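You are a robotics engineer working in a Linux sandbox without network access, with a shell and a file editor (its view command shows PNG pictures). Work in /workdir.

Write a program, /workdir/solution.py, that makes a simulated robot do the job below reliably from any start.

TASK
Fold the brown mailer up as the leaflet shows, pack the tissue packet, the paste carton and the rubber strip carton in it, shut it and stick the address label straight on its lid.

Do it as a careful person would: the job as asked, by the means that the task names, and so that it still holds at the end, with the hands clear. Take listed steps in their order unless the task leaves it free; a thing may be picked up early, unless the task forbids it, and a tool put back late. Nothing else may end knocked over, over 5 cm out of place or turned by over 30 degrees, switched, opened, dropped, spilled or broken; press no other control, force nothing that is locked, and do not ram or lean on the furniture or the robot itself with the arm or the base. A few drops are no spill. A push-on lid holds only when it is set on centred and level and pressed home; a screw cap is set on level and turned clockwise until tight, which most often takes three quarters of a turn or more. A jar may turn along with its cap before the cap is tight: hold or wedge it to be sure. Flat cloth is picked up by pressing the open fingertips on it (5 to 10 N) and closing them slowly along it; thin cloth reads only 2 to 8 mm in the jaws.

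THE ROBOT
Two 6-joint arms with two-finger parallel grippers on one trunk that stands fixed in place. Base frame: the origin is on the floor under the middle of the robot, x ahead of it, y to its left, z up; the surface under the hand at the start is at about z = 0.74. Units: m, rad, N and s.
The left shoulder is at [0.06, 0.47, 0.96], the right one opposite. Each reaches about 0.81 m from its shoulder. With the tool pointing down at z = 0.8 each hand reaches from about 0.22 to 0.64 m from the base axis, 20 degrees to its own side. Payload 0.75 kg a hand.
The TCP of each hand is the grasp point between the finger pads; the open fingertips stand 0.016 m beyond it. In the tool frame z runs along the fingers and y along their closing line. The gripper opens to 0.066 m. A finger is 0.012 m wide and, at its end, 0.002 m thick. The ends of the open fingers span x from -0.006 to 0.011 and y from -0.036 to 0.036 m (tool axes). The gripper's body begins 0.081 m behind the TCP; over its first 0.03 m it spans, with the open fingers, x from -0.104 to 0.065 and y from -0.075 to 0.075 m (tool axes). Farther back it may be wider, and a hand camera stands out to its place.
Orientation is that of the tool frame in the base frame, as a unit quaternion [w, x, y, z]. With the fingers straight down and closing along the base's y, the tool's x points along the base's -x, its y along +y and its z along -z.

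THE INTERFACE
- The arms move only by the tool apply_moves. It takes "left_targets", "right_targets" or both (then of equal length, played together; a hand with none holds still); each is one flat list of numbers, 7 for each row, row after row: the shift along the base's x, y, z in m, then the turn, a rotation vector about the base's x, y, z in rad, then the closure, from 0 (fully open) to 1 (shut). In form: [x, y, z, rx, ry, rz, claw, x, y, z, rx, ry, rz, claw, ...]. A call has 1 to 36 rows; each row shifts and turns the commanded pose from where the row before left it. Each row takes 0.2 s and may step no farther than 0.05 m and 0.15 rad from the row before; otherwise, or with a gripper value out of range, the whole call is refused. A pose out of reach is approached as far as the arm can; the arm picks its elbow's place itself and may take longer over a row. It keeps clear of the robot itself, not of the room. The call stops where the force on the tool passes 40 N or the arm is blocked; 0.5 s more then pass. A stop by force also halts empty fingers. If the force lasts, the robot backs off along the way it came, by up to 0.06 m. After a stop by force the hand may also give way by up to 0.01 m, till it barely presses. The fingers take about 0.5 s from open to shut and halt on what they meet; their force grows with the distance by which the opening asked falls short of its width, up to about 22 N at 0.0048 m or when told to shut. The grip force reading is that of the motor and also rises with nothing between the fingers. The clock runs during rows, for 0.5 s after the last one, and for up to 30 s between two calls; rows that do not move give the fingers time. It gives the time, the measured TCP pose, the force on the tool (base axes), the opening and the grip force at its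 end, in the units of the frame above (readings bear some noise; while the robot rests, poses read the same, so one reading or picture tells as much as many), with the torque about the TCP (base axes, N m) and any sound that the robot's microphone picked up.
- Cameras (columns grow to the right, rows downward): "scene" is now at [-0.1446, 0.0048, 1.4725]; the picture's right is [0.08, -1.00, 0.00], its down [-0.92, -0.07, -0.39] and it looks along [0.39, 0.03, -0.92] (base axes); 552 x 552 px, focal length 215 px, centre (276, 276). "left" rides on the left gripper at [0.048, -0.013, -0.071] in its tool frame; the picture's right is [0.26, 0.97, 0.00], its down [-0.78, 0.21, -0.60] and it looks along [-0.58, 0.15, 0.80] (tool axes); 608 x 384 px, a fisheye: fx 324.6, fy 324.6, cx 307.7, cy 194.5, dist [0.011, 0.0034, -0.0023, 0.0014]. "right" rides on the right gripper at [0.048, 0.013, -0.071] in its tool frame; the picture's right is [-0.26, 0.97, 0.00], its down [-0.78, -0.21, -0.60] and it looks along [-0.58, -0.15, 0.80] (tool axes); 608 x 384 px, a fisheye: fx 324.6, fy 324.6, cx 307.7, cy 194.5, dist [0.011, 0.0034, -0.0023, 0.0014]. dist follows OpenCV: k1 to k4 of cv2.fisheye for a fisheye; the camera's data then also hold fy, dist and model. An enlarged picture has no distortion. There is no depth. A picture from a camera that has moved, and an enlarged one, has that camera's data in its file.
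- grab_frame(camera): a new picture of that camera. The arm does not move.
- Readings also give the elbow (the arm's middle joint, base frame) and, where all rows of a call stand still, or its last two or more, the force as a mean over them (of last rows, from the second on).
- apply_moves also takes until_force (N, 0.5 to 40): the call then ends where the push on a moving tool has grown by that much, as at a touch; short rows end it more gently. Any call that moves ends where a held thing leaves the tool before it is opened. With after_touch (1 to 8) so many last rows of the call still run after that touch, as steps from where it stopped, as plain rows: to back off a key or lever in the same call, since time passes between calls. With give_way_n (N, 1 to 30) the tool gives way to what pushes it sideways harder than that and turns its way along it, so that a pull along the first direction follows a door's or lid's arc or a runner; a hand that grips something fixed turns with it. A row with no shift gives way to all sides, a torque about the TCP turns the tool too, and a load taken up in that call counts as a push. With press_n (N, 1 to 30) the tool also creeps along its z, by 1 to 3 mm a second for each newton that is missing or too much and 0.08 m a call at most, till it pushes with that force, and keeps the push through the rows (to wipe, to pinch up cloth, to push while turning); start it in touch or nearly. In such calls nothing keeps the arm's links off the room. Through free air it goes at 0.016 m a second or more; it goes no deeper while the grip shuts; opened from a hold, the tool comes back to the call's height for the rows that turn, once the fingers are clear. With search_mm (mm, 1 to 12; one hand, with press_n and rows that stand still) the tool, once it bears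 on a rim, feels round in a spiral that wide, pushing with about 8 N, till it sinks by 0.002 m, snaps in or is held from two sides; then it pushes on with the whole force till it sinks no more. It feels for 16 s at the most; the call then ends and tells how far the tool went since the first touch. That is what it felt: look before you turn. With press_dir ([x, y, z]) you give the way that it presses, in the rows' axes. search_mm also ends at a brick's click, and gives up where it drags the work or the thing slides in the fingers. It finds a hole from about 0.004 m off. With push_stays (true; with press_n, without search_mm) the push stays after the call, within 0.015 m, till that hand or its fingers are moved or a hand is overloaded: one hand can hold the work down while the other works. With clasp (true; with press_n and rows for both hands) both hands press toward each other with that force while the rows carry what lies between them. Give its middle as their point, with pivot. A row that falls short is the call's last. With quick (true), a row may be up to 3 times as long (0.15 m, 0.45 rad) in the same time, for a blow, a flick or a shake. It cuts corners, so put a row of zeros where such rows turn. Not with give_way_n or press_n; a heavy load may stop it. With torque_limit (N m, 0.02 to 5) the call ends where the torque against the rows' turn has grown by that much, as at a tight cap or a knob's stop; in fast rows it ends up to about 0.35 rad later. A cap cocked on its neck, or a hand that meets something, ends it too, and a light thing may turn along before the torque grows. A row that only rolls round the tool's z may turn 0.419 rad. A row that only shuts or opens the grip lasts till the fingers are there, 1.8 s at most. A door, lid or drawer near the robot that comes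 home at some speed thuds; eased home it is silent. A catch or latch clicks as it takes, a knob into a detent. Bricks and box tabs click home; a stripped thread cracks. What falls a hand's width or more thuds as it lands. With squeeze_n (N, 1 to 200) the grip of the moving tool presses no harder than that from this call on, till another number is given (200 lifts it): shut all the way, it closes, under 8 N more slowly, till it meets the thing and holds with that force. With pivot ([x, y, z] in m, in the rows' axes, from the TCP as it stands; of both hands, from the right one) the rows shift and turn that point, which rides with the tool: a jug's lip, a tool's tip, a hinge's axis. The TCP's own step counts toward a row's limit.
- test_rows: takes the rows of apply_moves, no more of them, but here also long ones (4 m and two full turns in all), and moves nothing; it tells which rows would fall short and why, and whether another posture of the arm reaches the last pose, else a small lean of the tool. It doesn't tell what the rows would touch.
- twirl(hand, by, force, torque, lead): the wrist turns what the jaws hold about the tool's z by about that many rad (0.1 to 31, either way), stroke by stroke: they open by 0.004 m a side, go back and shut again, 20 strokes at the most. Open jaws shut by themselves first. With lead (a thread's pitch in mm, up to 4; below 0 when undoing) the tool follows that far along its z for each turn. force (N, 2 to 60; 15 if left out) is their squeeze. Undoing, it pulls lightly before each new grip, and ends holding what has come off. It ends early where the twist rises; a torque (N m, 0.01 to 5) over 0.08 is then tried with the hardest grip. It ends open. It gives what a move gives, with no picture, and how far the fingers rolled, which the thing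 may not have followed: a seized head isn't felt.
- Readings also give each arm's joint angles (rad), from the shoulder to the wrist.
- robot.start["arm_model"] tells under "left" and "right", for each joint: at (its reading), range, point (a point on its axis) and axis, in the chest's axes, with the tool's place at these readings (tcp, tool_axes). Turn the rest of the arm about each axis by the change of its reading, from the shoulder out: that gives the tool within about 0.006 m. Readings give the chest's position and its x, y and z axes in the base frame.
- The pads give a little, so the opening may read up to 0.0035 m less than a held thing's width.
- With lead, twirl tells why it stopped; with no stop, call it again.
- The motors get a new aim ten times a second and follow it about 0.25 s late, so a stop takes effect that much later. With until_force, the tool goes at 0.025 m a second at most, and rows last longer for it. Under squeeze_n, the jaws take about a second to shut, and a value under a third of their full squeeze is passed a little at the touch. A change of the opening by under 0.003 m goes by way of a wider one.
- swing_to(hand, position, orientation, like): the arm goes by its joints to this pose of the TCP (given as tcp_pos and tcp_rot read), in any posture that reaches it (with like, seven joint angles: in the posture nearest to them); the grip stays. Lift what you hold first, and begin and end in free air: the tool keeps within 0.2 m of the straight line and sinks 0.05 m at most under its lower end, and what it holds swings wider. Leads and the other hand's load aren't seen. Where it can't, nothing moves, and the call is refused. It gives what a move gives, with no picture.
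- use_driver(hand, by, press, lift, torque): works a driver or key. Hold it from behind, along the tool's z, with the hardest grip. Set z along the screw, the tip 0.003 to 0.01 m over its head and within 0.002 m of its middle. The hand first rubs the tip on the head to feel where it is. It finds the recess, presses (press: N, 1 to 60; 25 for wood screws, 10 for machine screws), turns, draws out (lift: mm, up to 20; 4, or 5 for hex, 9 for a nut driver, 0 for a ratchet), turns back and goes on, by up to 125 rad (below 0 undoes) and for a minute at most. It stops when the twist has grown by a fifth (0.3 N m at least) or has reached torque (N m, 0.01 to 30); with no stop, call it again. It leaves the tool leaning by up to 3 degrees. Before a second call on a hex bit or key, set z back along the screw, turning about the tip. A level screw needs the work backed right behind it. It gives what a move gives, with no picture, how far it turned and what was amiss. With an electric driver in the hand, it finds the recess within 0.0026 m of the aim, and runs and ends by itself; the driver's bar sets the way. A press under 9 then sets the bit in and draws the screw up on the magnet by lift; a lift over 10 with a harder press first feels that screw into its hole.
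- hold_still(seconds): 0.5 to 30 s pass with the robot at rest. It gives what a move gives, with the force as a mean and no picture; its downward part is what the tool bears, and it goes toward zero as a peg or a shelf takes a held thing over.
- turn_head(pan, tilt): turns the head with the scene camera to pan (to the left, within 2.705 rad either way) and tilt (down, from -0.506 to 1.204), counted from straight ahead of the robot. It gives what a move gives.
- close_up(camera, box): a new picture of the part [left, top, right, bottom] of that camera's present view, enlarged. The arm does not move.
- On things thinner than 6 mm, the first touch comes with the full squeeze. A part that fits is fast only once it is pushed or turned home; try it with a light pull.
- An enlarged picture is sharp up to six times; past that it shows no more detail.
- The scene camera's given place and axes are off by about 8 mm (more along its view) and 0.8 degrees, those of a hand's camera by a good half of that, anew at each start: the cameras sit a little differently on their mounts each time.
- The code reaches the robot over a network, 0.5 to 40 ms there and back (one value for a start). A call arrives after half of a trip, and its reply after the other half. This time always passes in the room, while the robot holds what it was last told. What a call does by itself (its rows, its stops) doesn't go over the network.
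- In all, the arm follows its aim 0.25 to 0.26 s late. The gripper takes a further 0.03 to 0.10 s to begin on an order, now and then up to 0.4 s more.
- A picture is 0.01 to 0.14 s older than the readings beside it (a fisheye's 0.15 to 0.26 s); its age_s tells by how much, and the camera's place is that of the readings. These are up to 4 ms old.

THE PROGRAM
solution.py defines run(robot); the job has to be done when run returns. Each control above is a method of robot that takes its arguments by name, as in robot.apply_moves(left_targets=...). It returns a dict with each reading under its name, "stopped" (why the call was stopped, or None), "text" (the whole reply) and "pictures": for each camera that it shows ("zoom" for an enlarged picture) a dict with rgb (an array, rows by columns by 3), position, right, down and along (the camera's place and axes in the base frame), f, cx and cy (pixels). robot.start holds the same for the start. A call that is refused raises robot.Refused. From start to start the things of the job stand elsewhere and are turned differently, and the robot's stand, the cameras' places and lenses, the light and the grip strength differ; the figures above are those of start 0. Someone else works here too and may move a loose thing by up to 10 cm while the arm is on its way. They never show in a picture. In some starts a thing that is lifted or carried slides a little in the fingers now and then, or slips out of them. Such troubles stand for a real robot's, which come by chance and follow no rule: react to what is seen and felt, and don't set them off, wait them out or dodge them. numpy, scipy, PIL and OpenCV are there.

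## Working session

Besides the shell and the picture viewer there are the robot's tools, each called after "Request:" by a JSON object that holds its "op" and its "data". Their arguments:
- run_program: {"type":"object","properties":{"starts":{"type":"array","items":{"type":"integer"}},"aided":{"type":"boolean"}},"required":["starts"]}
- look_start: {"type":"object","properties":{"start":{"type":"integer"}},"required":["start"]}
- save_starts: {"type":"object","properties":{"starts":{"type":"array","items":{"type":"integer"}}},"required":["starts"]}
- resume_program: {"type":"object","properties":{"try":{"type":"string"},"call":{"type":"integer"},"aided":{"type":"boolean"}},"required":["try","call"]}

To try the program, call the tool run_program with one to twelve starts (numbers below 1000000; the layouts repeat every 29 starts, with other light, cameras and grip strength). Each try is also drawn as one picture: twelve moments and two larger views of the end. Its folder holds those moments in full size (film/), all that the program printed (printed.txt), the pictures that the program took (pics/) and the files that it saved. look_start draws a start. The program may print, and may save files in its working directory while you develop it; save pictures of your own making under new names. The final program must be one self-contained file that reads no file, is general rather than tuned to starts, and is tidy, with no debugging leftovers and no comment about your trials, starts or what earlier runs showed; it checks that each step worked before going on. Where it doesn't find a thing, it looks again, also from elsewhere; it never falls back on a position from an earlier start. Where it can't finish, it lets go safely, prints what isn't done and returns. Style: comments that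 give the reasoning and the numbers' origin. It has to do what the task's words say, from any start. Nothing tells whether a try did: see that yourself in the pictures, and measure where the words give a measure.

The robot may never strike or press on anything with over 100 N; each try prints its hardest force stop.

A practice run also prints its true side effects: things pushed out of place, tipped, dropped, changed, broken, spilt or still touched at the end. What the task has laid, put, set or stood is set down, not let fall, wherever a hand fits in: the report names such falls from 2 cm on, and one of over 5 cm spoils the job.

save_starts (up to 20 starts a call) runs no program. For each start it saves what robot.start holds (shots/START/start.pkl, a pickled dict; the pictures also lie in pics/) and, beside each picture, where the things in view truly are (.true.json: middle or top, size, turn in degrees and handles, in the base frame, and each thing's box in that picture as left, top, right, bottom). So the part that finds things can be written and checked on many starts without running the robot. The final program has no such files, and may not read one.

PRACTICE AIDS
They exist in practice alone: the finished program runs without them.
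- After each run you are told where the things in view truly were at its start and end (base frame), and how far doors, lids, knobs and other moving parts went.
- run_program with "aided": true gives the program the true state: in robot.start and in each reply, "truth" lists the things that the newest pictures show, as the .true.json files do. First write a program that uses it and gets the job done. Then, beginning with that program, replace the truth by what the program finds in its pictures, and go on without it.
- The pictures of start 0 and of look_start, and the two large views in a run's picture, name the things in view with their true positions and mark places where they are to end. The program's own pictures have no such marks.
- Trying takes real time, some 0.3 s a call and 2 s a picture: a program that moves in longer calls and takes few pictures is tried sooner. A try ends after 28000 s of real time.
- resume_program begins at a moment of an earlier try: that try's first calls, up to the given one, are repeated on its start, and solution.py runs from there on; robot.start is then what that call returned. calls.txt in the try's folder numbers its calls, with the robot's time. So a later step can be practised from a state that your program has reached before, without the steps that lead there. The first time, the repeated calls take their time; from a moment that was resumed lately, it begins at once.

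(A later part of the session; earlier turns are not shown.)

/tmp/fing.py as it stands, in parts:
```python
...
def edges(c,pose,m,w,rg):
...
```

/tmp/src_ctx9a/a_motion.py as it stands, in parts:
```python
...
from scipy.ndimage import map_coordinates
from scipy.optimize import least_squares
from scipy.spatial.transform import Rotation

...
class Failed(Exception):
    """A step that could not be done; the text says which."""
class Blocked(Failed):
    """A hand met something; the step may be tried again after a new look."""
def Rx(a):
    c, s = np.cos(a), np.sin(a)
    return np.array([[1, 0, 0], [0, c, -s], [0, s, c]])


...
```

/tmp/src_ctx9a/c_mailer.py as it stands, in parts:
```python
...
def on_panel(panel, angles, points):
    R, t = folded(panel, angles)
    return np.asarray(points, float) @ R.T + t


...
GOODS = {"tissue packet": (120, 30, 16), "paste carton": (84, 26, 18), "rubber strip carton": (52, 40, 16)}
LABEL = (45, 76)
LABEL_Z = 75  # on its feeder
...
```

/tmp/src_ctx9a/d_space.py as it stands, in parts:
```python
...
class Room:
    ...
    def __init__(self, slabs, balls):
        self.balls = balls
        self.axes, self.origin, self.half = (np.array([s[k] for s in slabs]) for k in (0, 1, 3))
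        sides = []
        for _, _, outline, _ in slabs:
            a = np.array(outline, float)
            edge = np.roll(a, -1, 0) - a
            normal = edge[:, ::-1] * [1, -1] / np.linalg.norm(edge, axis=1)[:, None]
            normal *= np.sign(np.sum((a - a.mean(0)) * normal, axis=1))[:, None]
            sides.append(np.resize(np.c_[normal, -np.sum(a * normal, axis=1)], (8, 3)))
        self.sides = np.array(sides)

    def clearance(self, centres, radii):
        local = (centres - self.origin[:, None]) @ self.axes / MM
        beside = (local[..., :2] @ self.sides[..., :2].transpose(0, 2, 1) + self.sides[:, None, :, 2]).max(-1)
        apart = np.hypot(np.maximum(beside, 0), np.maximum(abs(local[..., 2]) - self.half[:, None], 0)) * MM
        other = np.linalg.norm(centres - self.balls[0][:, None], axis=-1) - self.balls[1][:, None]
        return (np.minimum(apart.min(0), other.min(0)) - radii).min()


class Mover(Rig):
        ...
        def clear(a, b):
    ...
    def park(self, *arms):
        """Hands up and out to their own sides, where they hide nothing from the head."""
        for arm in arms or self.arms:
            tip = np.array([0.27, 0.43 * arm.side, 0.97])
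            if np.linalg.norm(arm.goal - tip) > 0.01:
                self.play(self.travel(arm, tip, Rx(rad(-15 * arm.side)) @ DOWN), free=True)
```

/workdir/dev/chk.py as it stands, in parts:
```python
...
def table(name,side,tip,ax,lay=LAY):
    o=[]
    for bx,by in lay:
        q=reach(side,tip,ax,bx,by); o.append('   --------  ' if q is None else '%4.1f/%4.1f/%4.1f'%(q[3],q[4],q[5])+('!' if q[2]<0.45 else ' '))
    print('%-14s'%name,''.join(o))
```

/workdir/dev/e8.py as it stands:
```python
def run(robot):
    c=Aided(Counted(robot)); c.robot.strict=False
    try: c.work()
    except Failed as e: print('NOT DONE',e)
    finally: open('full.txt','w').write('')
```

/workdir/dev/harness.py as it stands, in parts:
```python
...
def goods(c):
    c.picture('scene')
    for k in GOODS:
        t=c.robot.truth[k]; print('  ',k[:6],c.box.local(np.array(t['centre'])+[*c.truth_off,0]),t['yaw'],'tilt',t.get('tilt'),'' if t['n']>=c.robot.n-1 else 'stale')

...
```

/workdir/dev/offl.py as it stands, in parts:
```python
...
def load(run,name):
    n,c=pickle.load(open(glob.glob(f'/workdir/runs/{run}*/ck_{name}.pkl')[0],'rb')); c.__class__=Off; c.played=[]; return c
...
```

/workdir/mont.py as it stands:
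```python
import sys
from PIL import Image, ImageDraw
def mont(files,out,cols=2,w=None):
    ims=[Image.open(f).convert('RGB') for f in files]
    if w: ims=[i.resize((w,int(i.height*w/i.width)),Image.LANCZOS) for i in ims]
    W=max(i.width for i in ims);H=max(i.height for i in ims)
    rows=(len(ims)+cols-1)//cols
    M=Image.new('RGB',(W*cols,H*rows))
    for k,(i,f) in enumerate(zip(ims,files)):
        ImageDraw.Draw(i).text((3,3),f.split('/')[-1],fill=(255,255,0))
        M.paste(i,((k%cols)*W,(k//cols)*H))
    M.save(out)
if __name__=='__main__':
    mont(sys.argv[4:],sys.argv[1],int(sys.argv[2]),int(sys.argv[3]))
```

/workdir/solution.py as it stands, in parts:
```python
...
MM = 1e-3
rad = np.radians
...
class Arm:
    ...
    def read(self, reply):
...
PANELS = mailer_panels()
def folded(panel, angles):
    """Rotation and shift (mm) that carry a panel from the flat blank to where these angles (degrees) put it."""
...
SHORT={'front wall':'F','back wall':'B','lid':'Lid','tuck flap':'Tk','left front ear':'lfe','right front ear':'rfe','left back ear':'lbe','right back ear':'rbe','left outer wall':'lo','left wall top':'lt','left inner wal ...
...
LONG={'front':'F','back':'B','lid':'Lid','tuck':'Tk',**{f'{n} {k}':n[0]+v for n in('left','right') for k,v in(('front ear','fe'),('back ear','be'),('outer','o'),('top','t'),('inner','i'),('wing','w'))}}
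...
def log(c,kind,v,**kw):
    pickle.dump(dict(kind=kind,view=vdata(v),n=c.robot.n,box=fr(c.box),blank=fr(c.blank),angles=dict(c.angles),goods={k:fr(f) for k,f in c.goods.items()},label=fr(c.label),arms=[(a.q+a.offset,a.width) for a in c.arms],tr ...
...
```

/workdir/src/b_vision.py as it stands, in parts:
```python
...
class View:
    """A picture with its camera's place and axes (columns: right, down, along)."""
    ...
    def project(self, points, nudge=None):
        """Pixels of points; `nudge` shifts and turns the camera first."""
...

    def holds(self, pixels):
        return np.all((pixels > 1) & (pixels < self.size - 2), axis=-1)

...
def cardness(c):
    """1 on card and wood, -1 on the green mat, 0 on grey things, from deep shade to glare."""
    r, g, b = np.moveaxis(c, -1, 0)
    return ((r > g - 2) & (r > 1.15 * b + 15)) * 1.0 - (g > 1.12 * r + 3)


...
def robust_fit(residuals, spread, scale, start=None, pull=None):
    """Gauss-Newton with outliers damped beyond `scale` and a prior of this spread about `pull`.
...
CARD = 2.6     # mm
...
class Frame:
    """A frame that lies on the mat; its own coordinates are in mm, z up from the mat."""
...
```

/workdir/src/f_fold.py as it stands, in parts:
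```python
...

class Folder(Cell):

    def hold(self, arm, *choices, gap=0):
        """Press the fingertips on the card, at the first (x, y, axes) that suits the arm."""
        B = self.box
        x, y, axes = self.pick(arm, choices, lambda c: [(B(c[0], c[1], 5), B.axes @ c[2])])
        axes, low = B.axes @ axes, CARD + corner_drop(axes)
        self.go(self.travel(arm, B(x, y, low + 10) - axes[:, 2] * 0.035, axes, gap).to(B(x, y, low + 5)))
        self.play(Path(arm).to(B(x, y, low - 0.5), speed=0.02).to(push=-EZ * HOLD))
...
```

View /workdir/my/a.png

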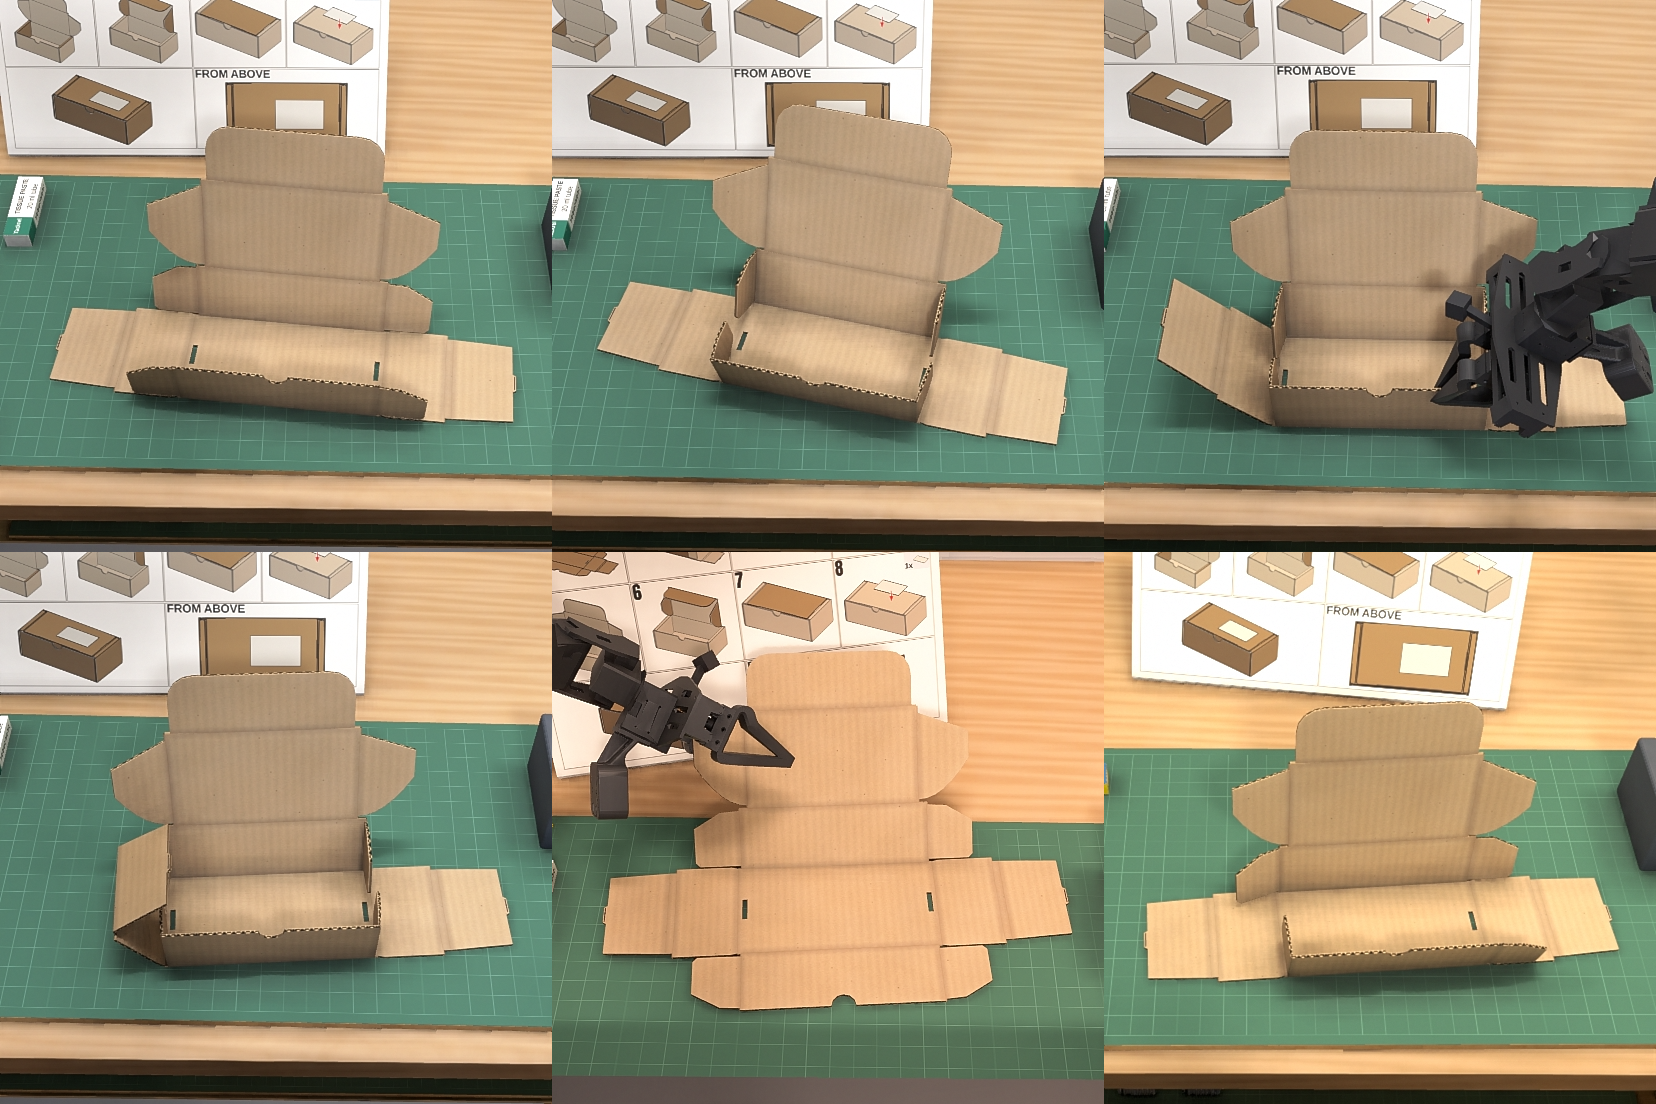

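```bash
cd /workdir && python3 - <<'EOF'
p='src/b_vision.py'; s=open(p).read()
s=s.replace('''    """1 on card and wood, -1 on the green mat, 0 on grey things, from deep shade to glare."""
    r, g, b = np.moveaxis(c, -1, 0)
    return ((r > g - 2) & (r > 1.15 * b + 15)) * 1.0 - (g > 1.12 * r + 3)
''','''    """1 on card and wood, -1 on the grey-green mat, 0 on other things, from deep shade to glare."""
    r, g, b = np.moveaxis(c, -1, 0)
    return ((r > g - 2) & (r > 1.15 * b + 15)) * 1.0 - ((g > 1.12 * r + 3) & (r > 0.45 * g) & (b < g))
''')
open(p,'w').write(s)
EOF
cat > src/c_shapes.py <<'EOF'


# ---------------------------------------------------------------- fitting shapes to pictures

def half_planes(outline):
    """Rows (a, b, c) such that a x + b y + c is the distance outside each side of a convex outline."""
    a = np.array(outline, float)
    edge = np.roll(a, -1, 0) - a
    normal = edge[:, ::-1] * [1, -1] / np.linalg.norm(edge, axis=1)[:, None]
    normal *= np.sign(np.sum((a - a.mean(0)) * normal, axis=1))[:, None]
    return np.c_[normal, -np.sum(a * normal, axis=1)]


class Shape:
    """Convex slabs (outline, bottom, top; mm) with points along their edges. Poses are axes and origins, one for each slab."""

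    def __init__(self, slabs, spacing):
        rows = []
        for k, (outline, *faces) in enumerate(slabs):
            corners = np.array(outline, float)
            for a, b, side in zip(corners, np.roll(corners, -1, 0), half_planes(outline)):
                n = int(np.linalg.norm(b - a) / spacing) + 1
                rows += [[k, *(a + (b - a) * (j + 0.5) / n), z, *((b - a) / n), 0, *side, up, *corners.mean(0), np.mean(faces)]
                         for j in range(n) for z, up in zip(faces, (-1, 1))]
        slab, self.points, self.steps, self.sides, up, self.middles = np.split(np.array(rows), [1, 4, 7, 10, 11], axis=1)
        self.slab, self.up = slab[:, 0].astype(int), up[:, 0]
        self.bounds = np.array([np.resize(half_planes(s[0]), (8, 3)) for s in slabs])
        self.level = np.array([np.mean(s[1:]) for s in slabs])

    def placed(self, poses, chosen, local):
        axes, origins = poses
        return np.einsum("nij,nj->ni", axes[self.slab[chosen]], local[chosen]) * MM + origins[self.slab[chosen]]

    def seen(self, poses, eye):
        """The points on the slabs' outlines as seen from `eye` that no other slab hides."""
        axes, origins = poses
        eyes = np.einsum("kji,kj->ki", axes, eye - origins) / MM
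        own = eyes[self.slab]
        chosen = np.flatnonzero((np.sum(own[:, :2] * self.sides[:, :2], axis=1) + self.sides[:, 2] > 0)
                                != ((own[:, 2] - self.points[:, 2]) * self.up > 0))
        local = (self.placed(poses, chosen, self.points) - origins[:, None]) @ axes / MM
        ray = eyes[:, None] - local
        part = (self.level[:, None] - local[..., 2]) / ray[..., 2]
        slab, point = np.nonzero((part > 0.002) & (part < 1) & (np.arange(len(axes))[:, None] != self.slab[chosen]))
        crossing = local[slab, point, :2] + ray[slab, point, :2] * part[slab, point, None]
        within = (np.einsum("nij,nj->ni", self.bounds[slab, :, :2], crossing) + self.bounds[slab, :, 2]).max(1) < 0
        return np.delete(chosen, point[within])


class Outlines:
    """A picture's evidence, as rough log-odds, for a thing's outline at each pixel and in each of 16 directions."""

    def __init__(self, view):
        self.view, kind = view, cardness(view.smooth)
        gx, gy = (cv2.Sobel(np.log(view.smooth + 15), -1, *d) / 8 for d in ((1, 0), (0, 1)))
        xx, xy, yy = (cv2.GaussianBlur(p.mean(-1), (0, 0), 0.6) for p in (gx * gx, gx * gy, gy * gy))
        mat = cv2.GaussianBlur(np.float32(kind < 0), (0, 0), 0.7)
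        # Nothing can be told under a hand: a broad dark patch that is neither card nor mat.
        hand = cv2.morphologyEx(np.uint8((kind == 0) & (view.smooth.max(-1) < 95)), cv2.MORPH_OPEN, np.ones((5, 5)))
        known = np.pad(1 - cv2.dilate(hand, np.ones((7, 7)))[1:-1, 1:-1], 1) if view.dist is None else 1
        fine = []
        for a in np.arange(16) * np.pi / 8:
            c, s = np.cos(a), np.sin(a)
            across, along = (np.sqrt(abs(xx * u * u + 2 * xy * u * v + yy * v * v)) for u, v in ((c, s), (-s, c)))
            outside, inside = (cv2.warpAffine(mat, np.array([[1, 0, -d * c], [0, 1, -d * s]]), mat.shape[::-1]) for d in (1.5, -1.5))
            contrast = np.maximum(across - 0.7 * along, 0)
            fine.append((contrast / (contrast + 0.04) * 1.5 - 0.45 + outside - 1.5 * inside) * known)
        self.fine = np.float32(fine)
        self.coarse = np.array([cv2.dilate(f, np.ones((5, 5))) - 0.2 * known for f in self.fine]) * 0.7 + self.fine * 0.3

    def marks(self, shape, poses, chosen):
        """Pixels of the chosen points, their outward normals, the number of that direction, and their lengths."""
        at, ahead, middle = (self.view.project(shape.placed(poses, chosen, p)) for p in (shape.points, shape.points + shape.steps, shape.middles))
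        length = np.linalg.norm(ahead - at, axis=1)
        normal = (ahead - at)[:, ::-1] * [1, -1] / np.maximum(length, 1e-9)[:, None]
        normal *= np.where(np.sum((at - middle) * normal, axis=1) < 0, -1, 1)[:, None]
        return at, normal, np.round(np.arctan2(normal[:, 1], normal[:, 0]) * 8 / np.pi).astype(int) % 16, length

    def lookup(self, table, way, at):
        x, y = np.moveaxis(np.clip(at + 0.5, 0, self.view.size - 1).astype(int), -1, 0)
        return table[way, y, x]

    def rate(self, shape, poses, weights=None, table=None):
        """Summed evidence along the outline that these poses would show, and that outline's length (pixels)."""
        chosen = shape.seen(poses, self.view.place)
        at, _, way, length = self.marks(shape, poses, chosen)
        length = length if weights is None else length * weights[chosen]
        return self.lookup(self.coarse if table is None else table, way, at) @ length, length.sum()

    def slide(self, shape, poses_at, frame, reach, step, yaws, weights=None):
        """The frame within `reach` mm and these turns of the given one where the shape fits best."""
        grid = np.arange(-(reach // step), reach // step + 1) * step * MM
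        shifts = np.stack(np.meshgrid(grid, grid, [0]), -1).reshape(-1, 3)
        best = -np.inf, frame
        for yaw in frame.yaw + rad(yaws):
            poses = poses_at(Frame(*frame.origin[:2], yaw))
            chosen = shape.seen(poses, self.view.place)[::2]
            _, _, way, length = self.marks(shape, poses, chosen)
            at = self.view.project(shape.placed(poses, chosen, shape.points) + shifts[:, None])
            scores = self.lookup(self.coarse, way, at) @ (length if weights is None else length * weights[chosen])
            if scores.max() > best[0]:
                best = scores.max(), Frame(*(frame.origin + shifts[scores.argmax()])[:2], yaw)
        return best[1]

    def refine(self, shape, poses_of, x, spread, weights=None, reaches=(4, 2.5, 1.5)):
        """Least squares on the unknowns x, against the best evidence within `reaches` pixels across each edge."""
        start = np.array(x, float)
        for reach in reaches:
            chosen = shape.seen(poses_of(x), self.view.place)
            at, normal, way, length = self.marks(shape, poses_of(x), chosen)
            s = np.arange(-reach, reach + 0.1, 0.25)
            line = at[:, None] + normal[:, None] * s[:, None]
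            found = map_coordinates(self.fine, [way[:, None] + 0 * s, line[..., 1], line[..., 0]], order=1) - 0.2 * (s / reach) ** 2
            at = line[np.arange(len(at)), found.argmax(1)]
            trust = np.sqrt(np.clip(found.max(1), 0, 1) * length / 8 * (1 if weights is None else weights[chosen]))
            across = lambda x: np.sum((self.view.project(shape.placed(poses_of(x), chosen, shape.points)) - at) * normal, axis=1) * trust
            x = robust_fit(across, spread, max(0.7, reach / 3), x, start)[0]
        return x
EOF
python3 - <<'EOF'
p='/workdir/src/d_space.py'; s=open(p).read()
a=s.index('        sides = []\n'); b=s.index('    def clearance')
s=s[:a]+'        self.sides = np.array([np.resize(half_planes(s[2]), (8, 3)) for s in slabs])\n\n'+s[b:]
open(p,'w').write(s)
EOF
cat > src/c_view_mailer.py <<'EOF'


CREASES = list(PANELS)[1:]
MAILER = Shape([(panel[3], 0, CARD) for panel in PANELS.values()], 7)


def mailer_poses(box, angles):
    axes, origins = map(np.array, zip(*(folded(name, angles) for name in PANELS)))
    return box.axes @ axes, box(origins)


def crease_of_points():
    """For each of the mailer's edge points the number of the crease that it lies on, or -1 on a cut edge."""
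    names, crease = list(PANELS), np.full(len(MAILER.points), -1)
    for k, name in enumerate(CREASES):
        parent, on_crease, axis, outline = PANELS[name]
        along, span = MAILER.points[:, :2] @ axis, np.array(outline) @ axis
        crease[np.isin(MAILER.slab, [names.index(name), names.index(parent)]) & (along > span.min()) & (along < span.max())
               & (abs((MAILER.points[:, :2] - on_crease) @ axis[::-1]) < 0.5)] = k
    return crease


CREASE_OF = crease_of_points()


def edge_weights(angles):
    """A crease shows only as far as it is folded, and it is counted from both its panels."""
    return np.array([min(abs(angles.get(name, 0)) / 60, 1) * 0.6 for name in CREASES] + [1])[CREASE_OF]


def fit_mailer(outlines, box, expected, reach=24, yaw=12):
    """The mailer's frame and angles that best explain a picture, and the mean evidence along its outline.

    A panel that can't be seen stays at its expected angle.
    """
    angles = {name: expected.get(name, 0) for name in CREASES}
    levers = {"back": 200, "lid": 145, "outer": 120, "top": 62}

    def merit(trial):
        surprise = sum(min(abs(trial[name] - expected.get(name, 0)), 25) for name in CREASES)
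        return outlines.rate(MAILER, mailer_poses(box, trial), edge_weights(trial))[0] - 0.7 * surprise

    for round_ in range(2):
        box = outlines.slide(MAILER, lambda frame: mailer_poses(frame, angles), box, reach, 3, np.arange(-yaw, yaw + 1, 1.5), edge_weights(angles))
        for name in CREASES:
            # Steps that move the panel's far end by 3.5 mm.
            step = 200 / levers.get(name.split()[-1], 52)
            values = [angles[name], *np.arange(-16 if "ear" in name or "wing" in name else -2, 124, step)]
            angles[name] = max(values, key=lambda value: merit({**angles, name: value}))
        poses_of = lambda x: mailer_poses(Frame(*x[:3]), dict(zip(CREASES, x[3:])))
        x = outlines.refine(MAILER, poses_of, [*box.origin[:2], box.yaw, *angles.values()], [0.01, 0.01, 0.1] + [3] * len(CREASES), edge_weights(angles))
        box, angles, reach, yaw = Frame(*x[:3]), dict(zip(CREASES, x[3:])), 9, 3
    evidence, length = outlines.rate(MAILER, mailer_poses(box, angles), edge_weights(angles), outlines.fine)
    return box, angles, evidence / length
EOF
cat > dev/vtest.py <<'EOF'
exec(open('/workdir/solution.py').read())
import sys
def vload(f):
    d=pickle.load(open(f,'rb')); v=dict(d['view']); v['rgb']=cv2.imdecode(v['png'],1); return d,View(v)
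def true_angles(d):
    T=d['truth']; n0=d.get('n0',d['n']-1); A={}; m=T['brown mailer']; F=Frame(*m['centre'][:2],rad(m['yaw']+90))
    for k,s in LONG.items():
        t=T.get('brown mailer '+{v:n for n,v in SHORT.items()}[s])
        if t and t['n']>=n0: A[k]=t['now']
    for w,sg in(('front',-1),('back',1)):
        for side in('left','right'):
            t=T.get(f'brown mailer {side} {w} ear')
            if w not in A and t and t['n']>=n0:
                p=F.local(np.array(t['pivot'])); A[w]=np.degrees(np.arctan2(p[2]-1.3,sg*p[0]-47.5)) ; A['~'+w]=1
    return Frame(*(F.origin[:2]+d['off']),F.yaw),A
def draw(v,shape,poses,k=2,col=(255,0,255)):
    im=cv2.resize(v.rgb,None,fx=k,fy=k,interpolation=cv2.INTER_CUBIC); ch=shape.seen(poses,v.place)
    for p in v.project(shape.placed(poses,ch,shape.points)): cv2.circle(im,tuple(int(round(((u+.5)*k-.5)*8)) for u in p),8,col,-1,cv2.LINE_AA,3)
    return im
def one(f,pic=False):
    d,v=vload(f); t0=time.process_time(); o=Outlines(v); box,A,q=fit_mailer(o,Frame(*d['box']),d['angles']); F,T=true_angles(d)
    print(f.split('runs/')[1][:-9],'q%.2f'%q,'d',F.local(box.origin)[:2],'%.1f'%np.degrees(box.yaw-F.yaw),' '.join('%s=%.0f/%s'%(LONG[k],a,('%.0f'%T[k]+'~'*('~'+k in T)) if k in T else 'e%.0f'%d['angles'].get(k,0)) for k,a in A.items() if abs(a-T.get(k,d['angles'].get(k,0)))>3),'%.0fs'%(time.process_time()-t0),flush=True)
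    return draw(v,MAILER,mailer_poses(box,A)) if pic else None
if __name__=='__main__' and len(sys.argv)>1:
    fs=sorted(f for a in sys.argv[2:] for f in glob.glob(f'/workdir/runs/{a}_look.pkl')); ims=[one(f,sys.argv[1]=='p') for f in fs]
    if sys.argv[1]=='p': cv2.imwrite('/workdir/my/a.png',np.hstack([i[150:1000] for i in ims])[...,::-1])
EOF
./build.sh dev/e8.py && python3 dev/vtest.py t '079_start23/d_*'
```

```text
079_start23/d_049 q1.23 d [-0.  -0.1] 0.1 lfe=3/-0 4s
079_start23/d_074 q1.23 d [-0.1 -0.1] 0.1 lfe=4/-0 4s
079_start23/d_093 q1.22 d [-0.1 -0.1] 0.1 lfe=3/-0 4s
079_start23/d_123 q1.23 d [-0.9 -0.6] 0.9 lfe=5/-0 rfe=4/e-0 4s
079_start23/d_147 q1.02 d [-0.2 -0.5] 0.8 Tk=-5/e-0 lfe=4/0 rw=3/e0 4s
079_start23/d_172 q0.95 d [-1.2  0. ] -0.0 Tk=5/e-0 rfe=-6/e-0 4s
079_start23/d_189 q0.92 d [-0.6 -0.5] 0.8 Tk=4/e-0 lfe=-5/9 rfe=-5/e-0 5s
079_start23/d_216 q0.87 d [-1.   0.2] 0.6 B=70/e73 Tk=3/e-0 rfe=-3/e-0 4s
079_start23/d_245 q0.86 d [-0.  -0.4] 0.6 Tk=3/e-0 rbe=91/e86 4s
079_start23/d_264 q0.72 d [-0.7  0.2] 0.1 Tk=6/e-0 lfe=93/e86 rfe=-9/84 rbe=93/90 4s
079_start23/d_281 q0.78 d [-0.8  0.4] 0.3 Tk=6/e-0 lfe=23/86 lbe=11/84 lo=98/51 lt=-0/36 li=-3/58 rfe=93/e84 4s
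079_start23/d_292 q0.90 d [-0.7  0.5] 0.3 Tk=7/e-0 lfe=92/86 lbe=10/84 rfe=93/e84 4s
```

```bash
cd /workdir && python3 dev/vtest.py p '079_start23/d_172' '079_start23/d_264' >/dev/null
```

```text
(no output)
```

View /workdir/my/a.png

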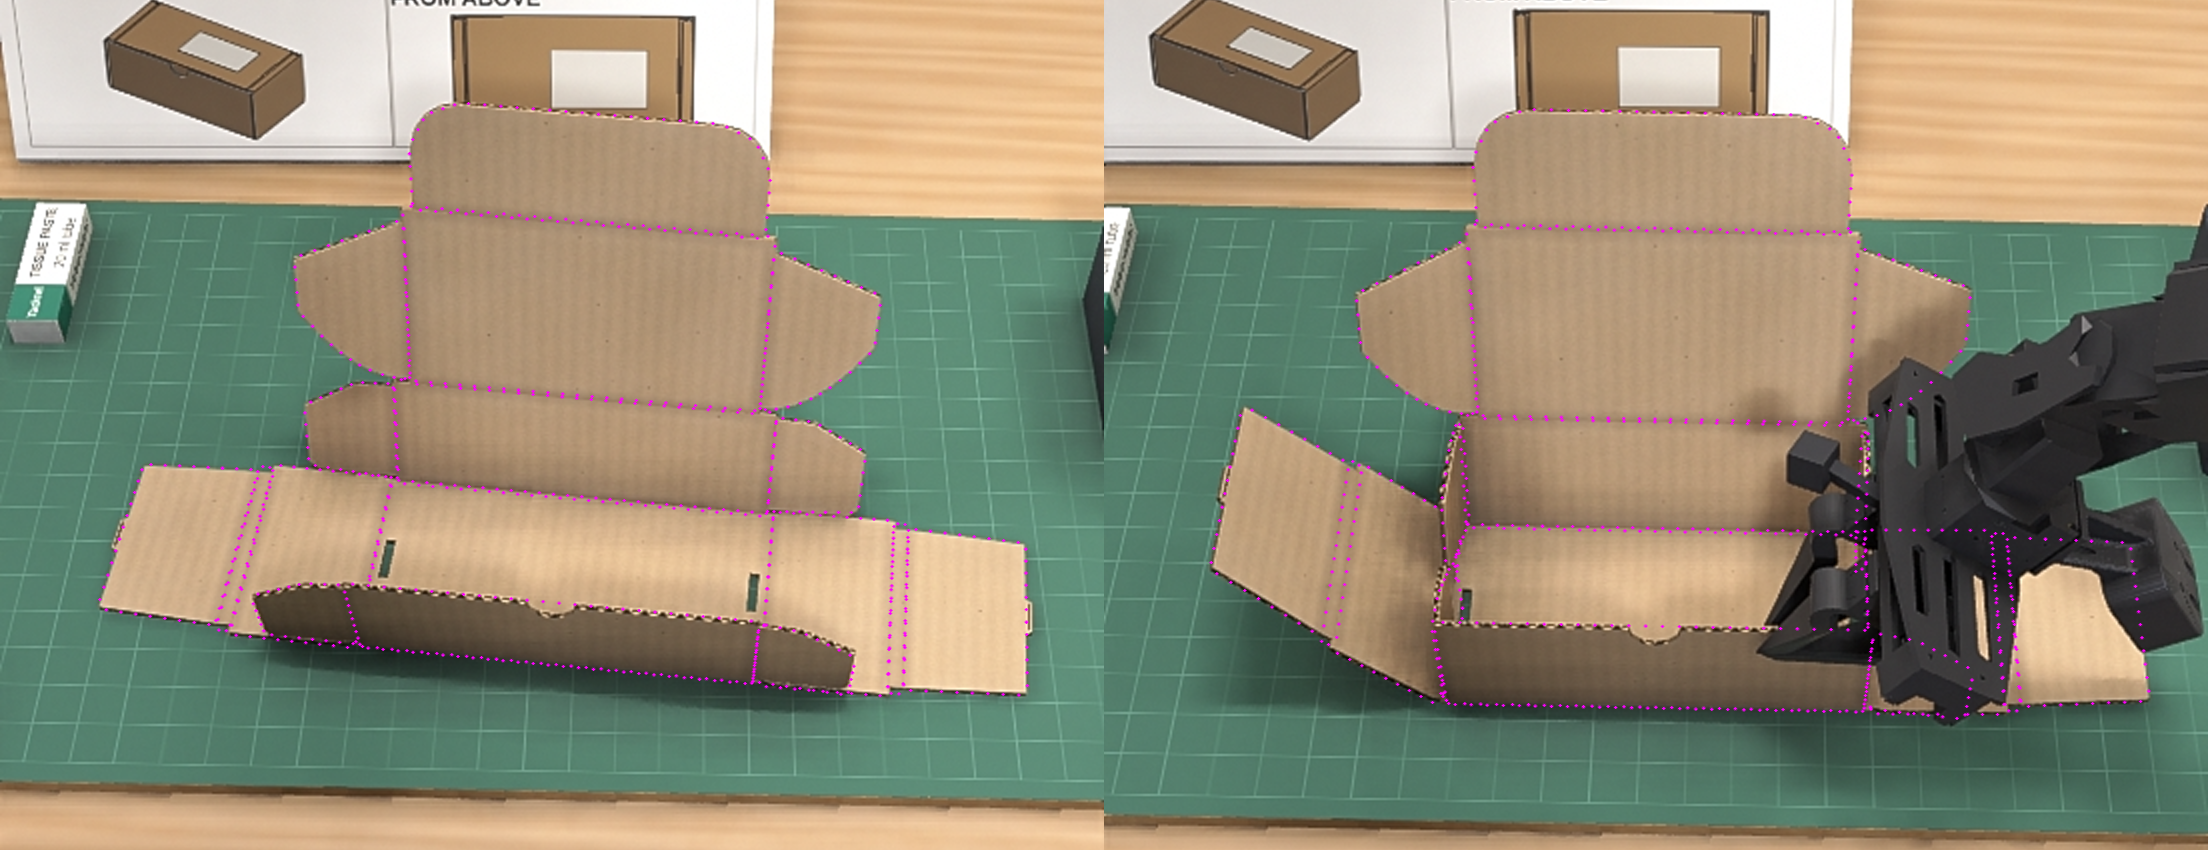

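```bash
cd /workdir && python3 - <<'EOF'
import pickle,glob,cv2,numpy as np
fs=[sorted(glob.glob('runs/079_start15/d_*goods.pkl'))[0],sorted(glob.glob('runs/079_start0/d_*goods.pkl'))[0],'runs/079_start23/d_080_spot.pkl','runs/079_start23/d_086_over.pkl']
for k,f in enumerate(fs):
    d=pickle.load(open(f,'rb')); cv2.imwrite(f'/tmp/v{k}.png',cv2.imdecode(d['view']['png'],1)[...,::-1])
EOF
ls runs/073*/s_* runs/074*/s_* runs/075*/s_* runs/076*/s_* | xargs -n1 basename | tr '\n' ' '; python3 mont.py my/a.png 4 450 /tmp/v[0-3].png $(ls runs/075*/s_*.png | head -2) runs/076*/s_00*.png $(ls runs/076*/s_*.png | tail -1)
```

```text
s_00.png s_01.png s_02_lab.png s_03_lab.png s_00_at.png s_01_grip.png s_02_up10.png s_03_up22.png s_04_up42.png s_05_held.png s_00_grip.png s_01_up8.png s_02_up16.png s_03_up26.png s_04_up46.png s_05_held.png s_00_over.png s_01_laid.png s_02_press.png s_03_press.png s_04_open.png s_05_out.png s_06_end.png 
```

View /workdir/my/a.png

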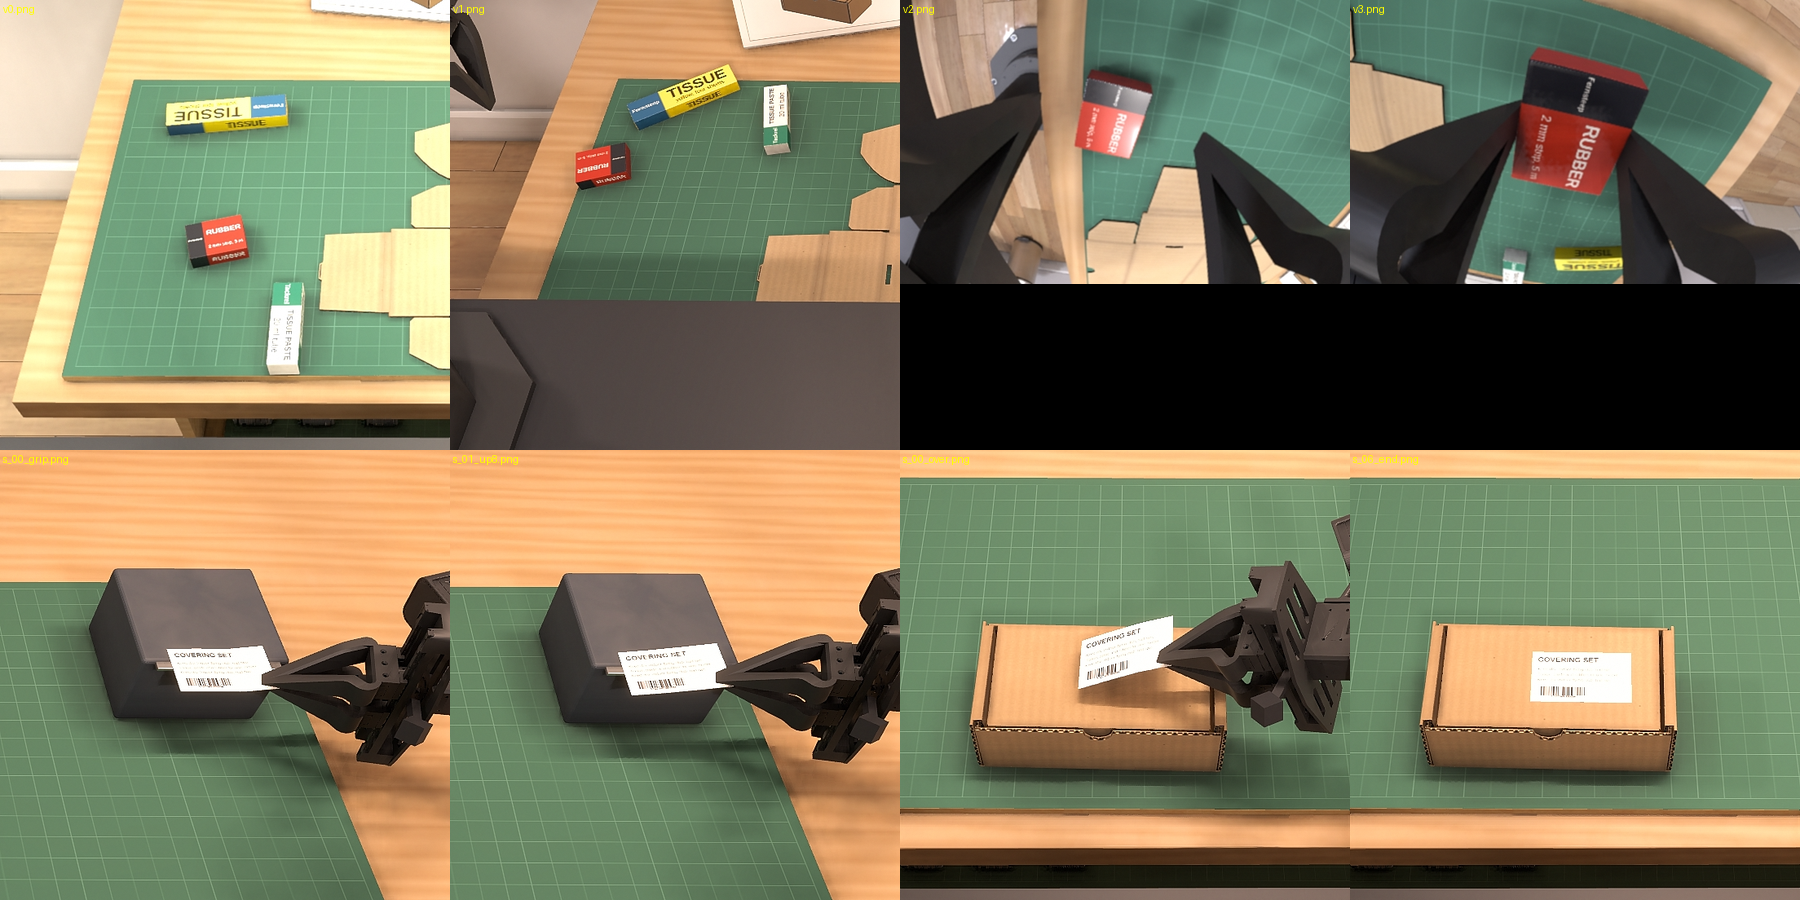

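```bash
cd /workdir && python3 - <<'EOF'
p='src/c_shapes.py'; s=open(p).read()
s=s.replace("def __init__(self, view):\n        self.view, kind","def __init__(self, view, hands=False):\n        self.view, kind")
s=s.replace("known = np.pad(1 - cv2.dilate(hand, np.ones((7, 7)))[1:-1, 1:-1], 1) if view.dist is None else 1","known = np.pad(1 - hands * cv2.dilate(hand, np.ones((9, 9)))[1:-1, 1:-1], 1)")
s=s.replace('''    def slide(self, shape, poses_at, frame, reach, step, yaws, weights=None):
        """The frame within `reach` mm and these turns of the given one where the shape fits best."""
        grid = np.arange(-(reach // step), reach // step + 1) * step * MM
        shifts = np.stack(np.meshgrid(grid, grid, [0]), -1).reshape(-1, 3)
        best = -np.inf, frame
        for yaw in frame.yaw + rad(yaws):
''','''    def slide(self, shape, poses_at, frame, reach, swing, weights=None):
        """The frame within `reach` mm and `swing` degrees of the given one where the shape fits best."""
        step = 3.3 * np.linalg.norm(frame.origin - self.view.place) / self.view.f[0] / MM
        steps = lambda most, step: np.arange(-(most // step), most // step + 1) * step
        shifts = np.stack(np.meshgrid(steps(reach, step), steps(reach, step), [0]), -1).reshape(-1, 3) * MM
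        best = -np.inf, frame
        for yaw in frame.yaw + steps(rad(swing), 1.5 * step / np.linalg.norm(shape.points, axis=1).max()):
''')
s+='''
    def locate(self, shape, frame, reach, swing, z=0, tilt=0):
        """A single slab's frame near the given one, and the mean evidence along its outline. A tilt (rad) is fitted too."""
        poses = lambda at, tilt=tilt: ((at.axes @ Rx(tilt))[None], at(0, 0, z)[None])
        frame = self.slide(shape, poses, frame, reach, swing)
        x = self.refine(shape, lambda x: poses(Frame(*x[:3]), x[3]), [*frame.origin[:2], frame.yaw, tilt], [0.01, 0.01, 0.2, 0.2 if tilt else 1e-4])
        evidence, length = self.rate(shape, poses(Frame(*x[:3]), x[3]), table=self.fine)
        return Frame(*x[:3]), evidence / length


def block(size, spacing=3):
    x, y, height = size
    return Shape([(np.array([(-x, -y), (x, -y), (x, y), (-x, y)]) / 2, 0, height)], spacing)
'''
open(p,'w').write(s)
p='src/c_view_mailer.py'; s=open(p).read()
a=s.index('def fit_mailer')
s=s[:a]+'''def fit_mailer(outlines, box, expected, reach, swing):
    """The mailer's frame and angles that best explain a picture, and the mean evidence along its outline."""
    expected = {name: expected.get(name, 0) for name in CREASES}
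    angles, levers = dict(expected), {"back": 200, "lid": 145, "outer": 120, "top": 62}

    def merit(trial):
        # A panel stays at its expected angle unless some 50 pixels of outline speak against that.
        surprise = sum(1 - 1 / (1 + ((trial[name] - expected[name]) / 25) ** 2) for name in CREASES)
        return outlines.rate(MAILER, mailer_poses(box, trial), edge_weights(trial))[0] - 40 * surprise

    for first in (True, False):
        box = outlines.slide(MAILER, lambda frame: mailer_poses(frame, angles), box, reach, swing, edge_weights(angles))
        for name in CREASES:
            side, part = name.split()[0], name.split()[-1]
            # Steps that move the panel's far end by 3.5 mm; a side flap's three creases are first tried together.
            trials = [{name: a} for a in np.arange(-16 if part in ("ear", "wing") else -2, 124, 200 / levers.get(part, 52))]
            if first and part == "outer":
                trials += [{name: a, side + " top": b, side + " inner": c} for a in range(0, 97, 4) for b in (0, 40, 85) for c in (0, 30, 60, 90)]
            angles = max([angles] + [{**angles, **trial} for trial in trials], key=merit)
        x = outlines.refine(MAILER, lambda x: mailer_poses(Frame(*x[:3]), dict(zip(CREASES, x[3:]))), [*box.origin[:2], box.yaw, *angles.values()],
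                            [0.01, 0.01, 0.1] + [3] * len(CREASES), edge_weights(angles))
        box, angles, reach, swing = Frame(*x[:3]), dict(zip(CREASES, x[3:])), 9, 3
    evidence, length = outlines.rate(MAILER, mailer_poses(box, angles), edge_weights(angles), outlines.fine)
    return box, angles, evidence / length
'''
open(p,'w').write(s)
p='src/f_fold.py'; s=open(p).read(); s=s.replace("class Folder(Cell):","class Folder(Watcher):"); open(p,'w').write(s)
p='src/b_vision.py'; s=open(p).read()
s=s.replace('''    def holds(self''','''    def plan(self, frame, xs, ys, z):
        """The picture's colours on a level grid of a frame, and the grid's points."""
        points = frame(np.stack(np.meshgrid(xs, ys, [z], indexing="ij"), -1)[:, :, 0])
        at = self.project(points)
        return self.colours(at) * self.holds(at)[..., None], points

    def holds(self''')
open(p,'w').write(s)
p='dev/vtest.py'; s=open(p).read(); s=s.replace("o=Outlines(v); box,A,q=fit_mailer(o,Frame(*d['box']),d['angles'])","o=Outlines(v,True); box,A,q=fit_mailer(o,Frame(*d['box']),d['angles'],24,12)"); open(p,'w').write(s)
EOF
cat > src/e_watch.py <<'EOF'


# ---------------------------------------------------------------- finding things

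# How much a colour is like the one that only that thing bears: yellow, a deep green, red.
# Card, wood and mat reach 0.35 at most; the things' own colours give 0.5 and more.
KEY_COLOUR = {"tissue packet": lambda r, g, b: (g - b - 2 * np.maximum(0.85 * r - g, 0)) / (g + 20),
              "paste carton": lambda r, g, b: (g - r - 3 * np.maximum(b - 0.9 * g, 0)) / (g + 20),
              "rubber strip carton": lambda r, g, b: (r - g) / (r + 20)}


def whiteness(c):
    """Blue is what tells white from card, wood and mat; it is bright in none of them."""
    return np.minimum(c[..., 0], c[..., 2]) - np.maximum(c[..., 0] - c[..., 2] - 25, 0)


def peak(values, points, size):
    """The highest mean over a square of `size` samples, and a frame at its middle."""
    means = cv2.blur(values, (size, size), borderType=cv2.BORDER_CONSTANT)
    return means.max(), Frame(*points[np.unravel_index(means.argmax(), means.shape)][:2])


class Watcher(Cell):

    def view_of(self, frame, half, z=0):
        return self.scene_view(frame([[half, half, z], [half, -half, z], [-half, half, z], [-half, -half, z]]))

    def look(self, *arms):
        """Draw these hands back (both if none is named) and find the mailer's place and folds; farther afield if need be."""
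        self.park(*arms)
        box = self.box
        corners = np.concatenate([on_panel(name, self.angles, np.c_[panel[3], np.zeros(len(panel[3]))]) for name, panel in PANELS.items()])
        for reach, swing in ((24, 12), (125, 35), (24, 12)):
            view = self.scene_view(box(np.concatenate([corners + [reach * i, reach * j, 0] for i in (1, -1) for j in (1, -1)])))
            found, angles, evidence = fit_mailer(Outlines(view, hands=True), box, self.angles, reach, swing)
            if reach > 100:
                box = found
            elif evidence > 0.5:
                self.box, self.angles = found, angles
                return
        raise Failed("the mailer can't be made out")

    def find_leaflet(self):
        """The leaflet's foot is where the table behind the mat first turns white."""
        xs, ys = np.arange(262, 420, 2), np.arange(-200, 201, 20)
        colours, points = self.view_of(Frame(*self.blank(330, 0, 0)[:2]), 240).plan(self.blank, xs, ys, -9)
        white = whiteness(colours)
        white = white > (np.percentile(white, 90) + np.median(white[:3])) / 2
        foot = xs[white.argmax(0)][white.any(0)]
        if len(foot) > 8:
            slope, at = theilslopes(foot, ys[white.any(0)])[:2]
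            self.leaflet = Frame(*self.blank(at, 0, 0)[:2], self.blank.yaw - np.arctan(slope))

    def find_goods(self):
        """Find each of the goods by its colour; those that aren't in the mailer are measured in a closer view."""
        board = self.blank([[x, y, 0] for x in (-140, 280) for y in (-200, 480)])
        colours, points = self.scene_view(board).plan(self.blank, np.arange(-140, 265, 2), np.arange(-200, 481, 2), 16)
        self.goods = {}
        for name, size in GOODS.items():
            strength, near = peak(KEY_COLOUR[name](*np.moveaxis(colours, -1, 0)), points, 5)
            if strength < 0.38:
                raise Failed(f"the {name} is nowhere to be seen")
            if self.angles.get("front", 0) < 60 or np.any(abs(self.box.local(near.origin)[:2]) > [47, 85]):
                self.goods[name] = Outlines(self.view_of(near, 100)).locate(block(size), near, size[0] * 0.45, 90)[0]

    def spot(self, name):
        """Measure a thing from the hand that is about to take it, which cancels that arm's errors."""
        at, evidence = Outlines(self.hand_view(self.left)).locate(block(GOODS[name]), self.goods[name], 14, 9)
        if evidence < 0.6:
            raise Blocked(f"the {name} isn't where it was")
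        self.goods[name] = at

    def find_white(self, view, frame, reach, z):
        span = np.arange(-reach, reach, 2)
        colours, points = view.plan(frame, span, span, z)
        near = peak(whiteness(colours), points, 20)[1]
        return Outlines(view).locate(block((*LABEL, 0.2)), Frame(*near.origin[:2], frame.yaw), 26, 45, z)

    def find_label(self):
        """The label on its feeder, which stands to the right of where the blank lay."""
        around = Frame(*self.blank(70, -320, 0)[:2], self.blank.yaw)
        self.label, evidence = self.find_white(self.view_of(around, 150, LABEL_Z), around, 120, LABEL_Z)
        if evidence < 0.5:
            raise Failed("there is no label on the feeder")

    def spot_label(self):
        at, evidence = Outlines(self.hand_view(self.right)).locate(block((*LABEL, 0.2)), self.label, 14, 9, LABEL_Z)
        if evidence < 0.4:
            raise Blocked("the label isn't where it was")
        self.label = at
EOF
sed -i 's/^from scipy.optimize import least_squares$//; s/^from scipy.spatial.transform import Rotation$/from scipy.spatial.transform import Rotation\nfrom scipy.stats import theilslopes/' src/a_motion.py && python3 - <<'EOF'
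p='/workdir/src/a_motion.py'; s=open(p).read(); s=s.replace("map_coordinates\n\nfrom","map_coordinates\nfrom"); open(p,'w').write(s)
EOF
grep -n least_squares src/*.py; cat > dev/vgoods.py <<'EOF'
exec(open('/workdir/dev/vtest.py').read().split("if __name__")[0])
class W(Watcher):
    def __init__(c,d,v): c.v=v; c.blank=Frame(*d['blank']); c.box=Frame(*d['box']); c.angles=d['angles']; c.goods={k:Frame(*f) for k,f in d['goods'].items()}; c.left=c.right=None; c.leaflet=None
    def scene_view(c,p): return c.v
    hand_view=scene_view
err=lambda d,k,f:'%s%s%.1f'%(k[0],(f.origin[:2]-d['truth'][k]['centre'][:2]-d['off'])/MM,(np.degrees(f.yaw)-d['truth'][k]['yaw']+90)%180-90)
_l=Outlines.locate; Q=[]
def loc(*a,**k): r=_l(*a,**k); Q.append(round(r[1],2)); return r
Outlines.locate=loc
_p=peak; S=[]
def peak(v,p,n): r=_p(v,p,n); S.append('%.2f'%r[0]); return r
for f in sorted(g for a in sys.argv[1:] for g in glob.glob(f'/workdir/runs/{a}.pkl')):
    d,v=vload(f); c=W(d,v); Q.clear(); S.clear(); t0=time.process_time(); o=''
    try:
        if d['kind']=='goods': c.find_goods(); o=' '.join(err(d,k,g) for k,g in c.goods.items())
        elif d['kind']=='spot': c.spot(d['name']); o=err(d,d['name'],c.goods[d['name']])
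        elif d['kind']=='bg': c.find_leaflet(); o='%s %.1f'%(c.blank.local(c.leaflet.origin),np.degrees(c.leaflet.yaw))
    except Failed as e: o=str(e)
    print(f.split('runs/')[1][4:-4],o,*Q,*S,'%.1fs'%(time.process_time()-t0))
EOF
./build.sh dev/e8.py; python3 dev/vgoods.py '077*/d_0[2-4]*goods' '077*/d_*spot' '079_start15/d_*[ts]' '077*/d_*bg'
```

```text
start0/d_035_bg [372.4   0.    0. ] 12.1 0.0s
start0/d_036_goods t[-5.4  1. ]-0.6 p[-3.2  1.7]0.4 r[-5.3 -0. ]0.9 1.15 1.13 1.09 0.76 0.40 0.65 1.0s
start0/d_040_spot p[-3.9  1.1]0.3 0.87 0.2s
start1/d_035_bg [344.  -0.   0.] 15.2 0.0s
start1/d_036_goods t[-6.9 -4.8]0.1 p[ 0.8 -0.7]-1.5 r[ 0.2 -2.2]-0.3 0.89 1.41 1.13 0.59 0.47 0.62 1.1s
start1/d_040_spot p[2.3 0.5]-0.4 1.16 0.2s
start10/d_035_bg [308.2  -0.    0. ] -12.2 0.0s
start10/d_036_goods t[ 2.8 -2.9]-2.4 p[ 6.2 -1.2]-1.2 r[ 4.8 -2.5]-0.5 1.38 1.27 1.18 0.77 0.44 0.64 0.9s
start10/d_040_spot t[ 3.6 -4. ]-1.0 1.2 0.2s
start18/d_035_bg [326.   0.   0.] -6.6 0.0s
start18/d_036_goods t[-2.3 -1.3]-0.3 p[-1.6  0.5]-0.7 r[-1.2 -0.7]1.3 1.16 1.11 1.34 0.82 0.39 0.63 0.9s
start18/d_040_spot p[-1.4 -0.4]0.7 0.75 0.2s
start18/d_064_spot r[-0.4  0.4]0.5 0.96 0.2s
start23/d_035_bg [299.2   0.    0. ] 1.5 0.0s
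start23/d_036_goods t[-3.9 -0.5]0.8 p[-1.3  0.2]0.1 r[-1.6 -2.6]0.9 1.38 0.83 1.09 0.80 0.51 0.63 0.9s
start23/d_039_spot p[-1.7 -0.7]1.0 0.92 0.2s
start23/d_063_spot r[-0.5 -1.5]0.7 1.06 0.2s
start27/d_035_bg [362.   0.   0.] 11.7 0.0s
start27/d_036_goods t[-18.8  -6.8]-0.1 p[ 0.4 -0.8]-1.3 r[-0.  -1.2]0.5 0.55 1.27 1.21 0.65 0.45 0.62 0.9s
start27/d_040_spot p[ 3.  -0.6]-1.2 0.99 0.2s
start7/d_035_bg [316.9   0.    0. ] -14.9 0.0s
start7/d_036_goods t[ 1.1 -1.4]-0.4 p[ 1.4 -1.8]-1.1 r[ 1.7 -1.1]-1.7 1.44 1.17 1.28 0.69 0.45 0.63 0.9s
start7/d_040_spot t[ 3.5 -8.6]-0.5 1.08 0.2s
start7/d_061_spot r[  1.4 -10.3]-0.7 0.86 0.2s
start15/d_036_goods t[-1.7 -0.7]-0.2 p[-0.3 -0.2]-1.3 r[-0.7 -1.3]-0.1 1.5 0.93 1.19 0.87 0.43 0.56 1.0s
start15/d_039_spot p[ 0.9 -0.4]-0.5 0.76 0.2s
start15/d_054_goods t[-1.7 -0.7]-0.3 p[-0.7 -0.8]-0.1 r[-0.7 -1.4]-0.1 1.49 1.24 1.2 0.87 0.43 0.56 1.0s
```

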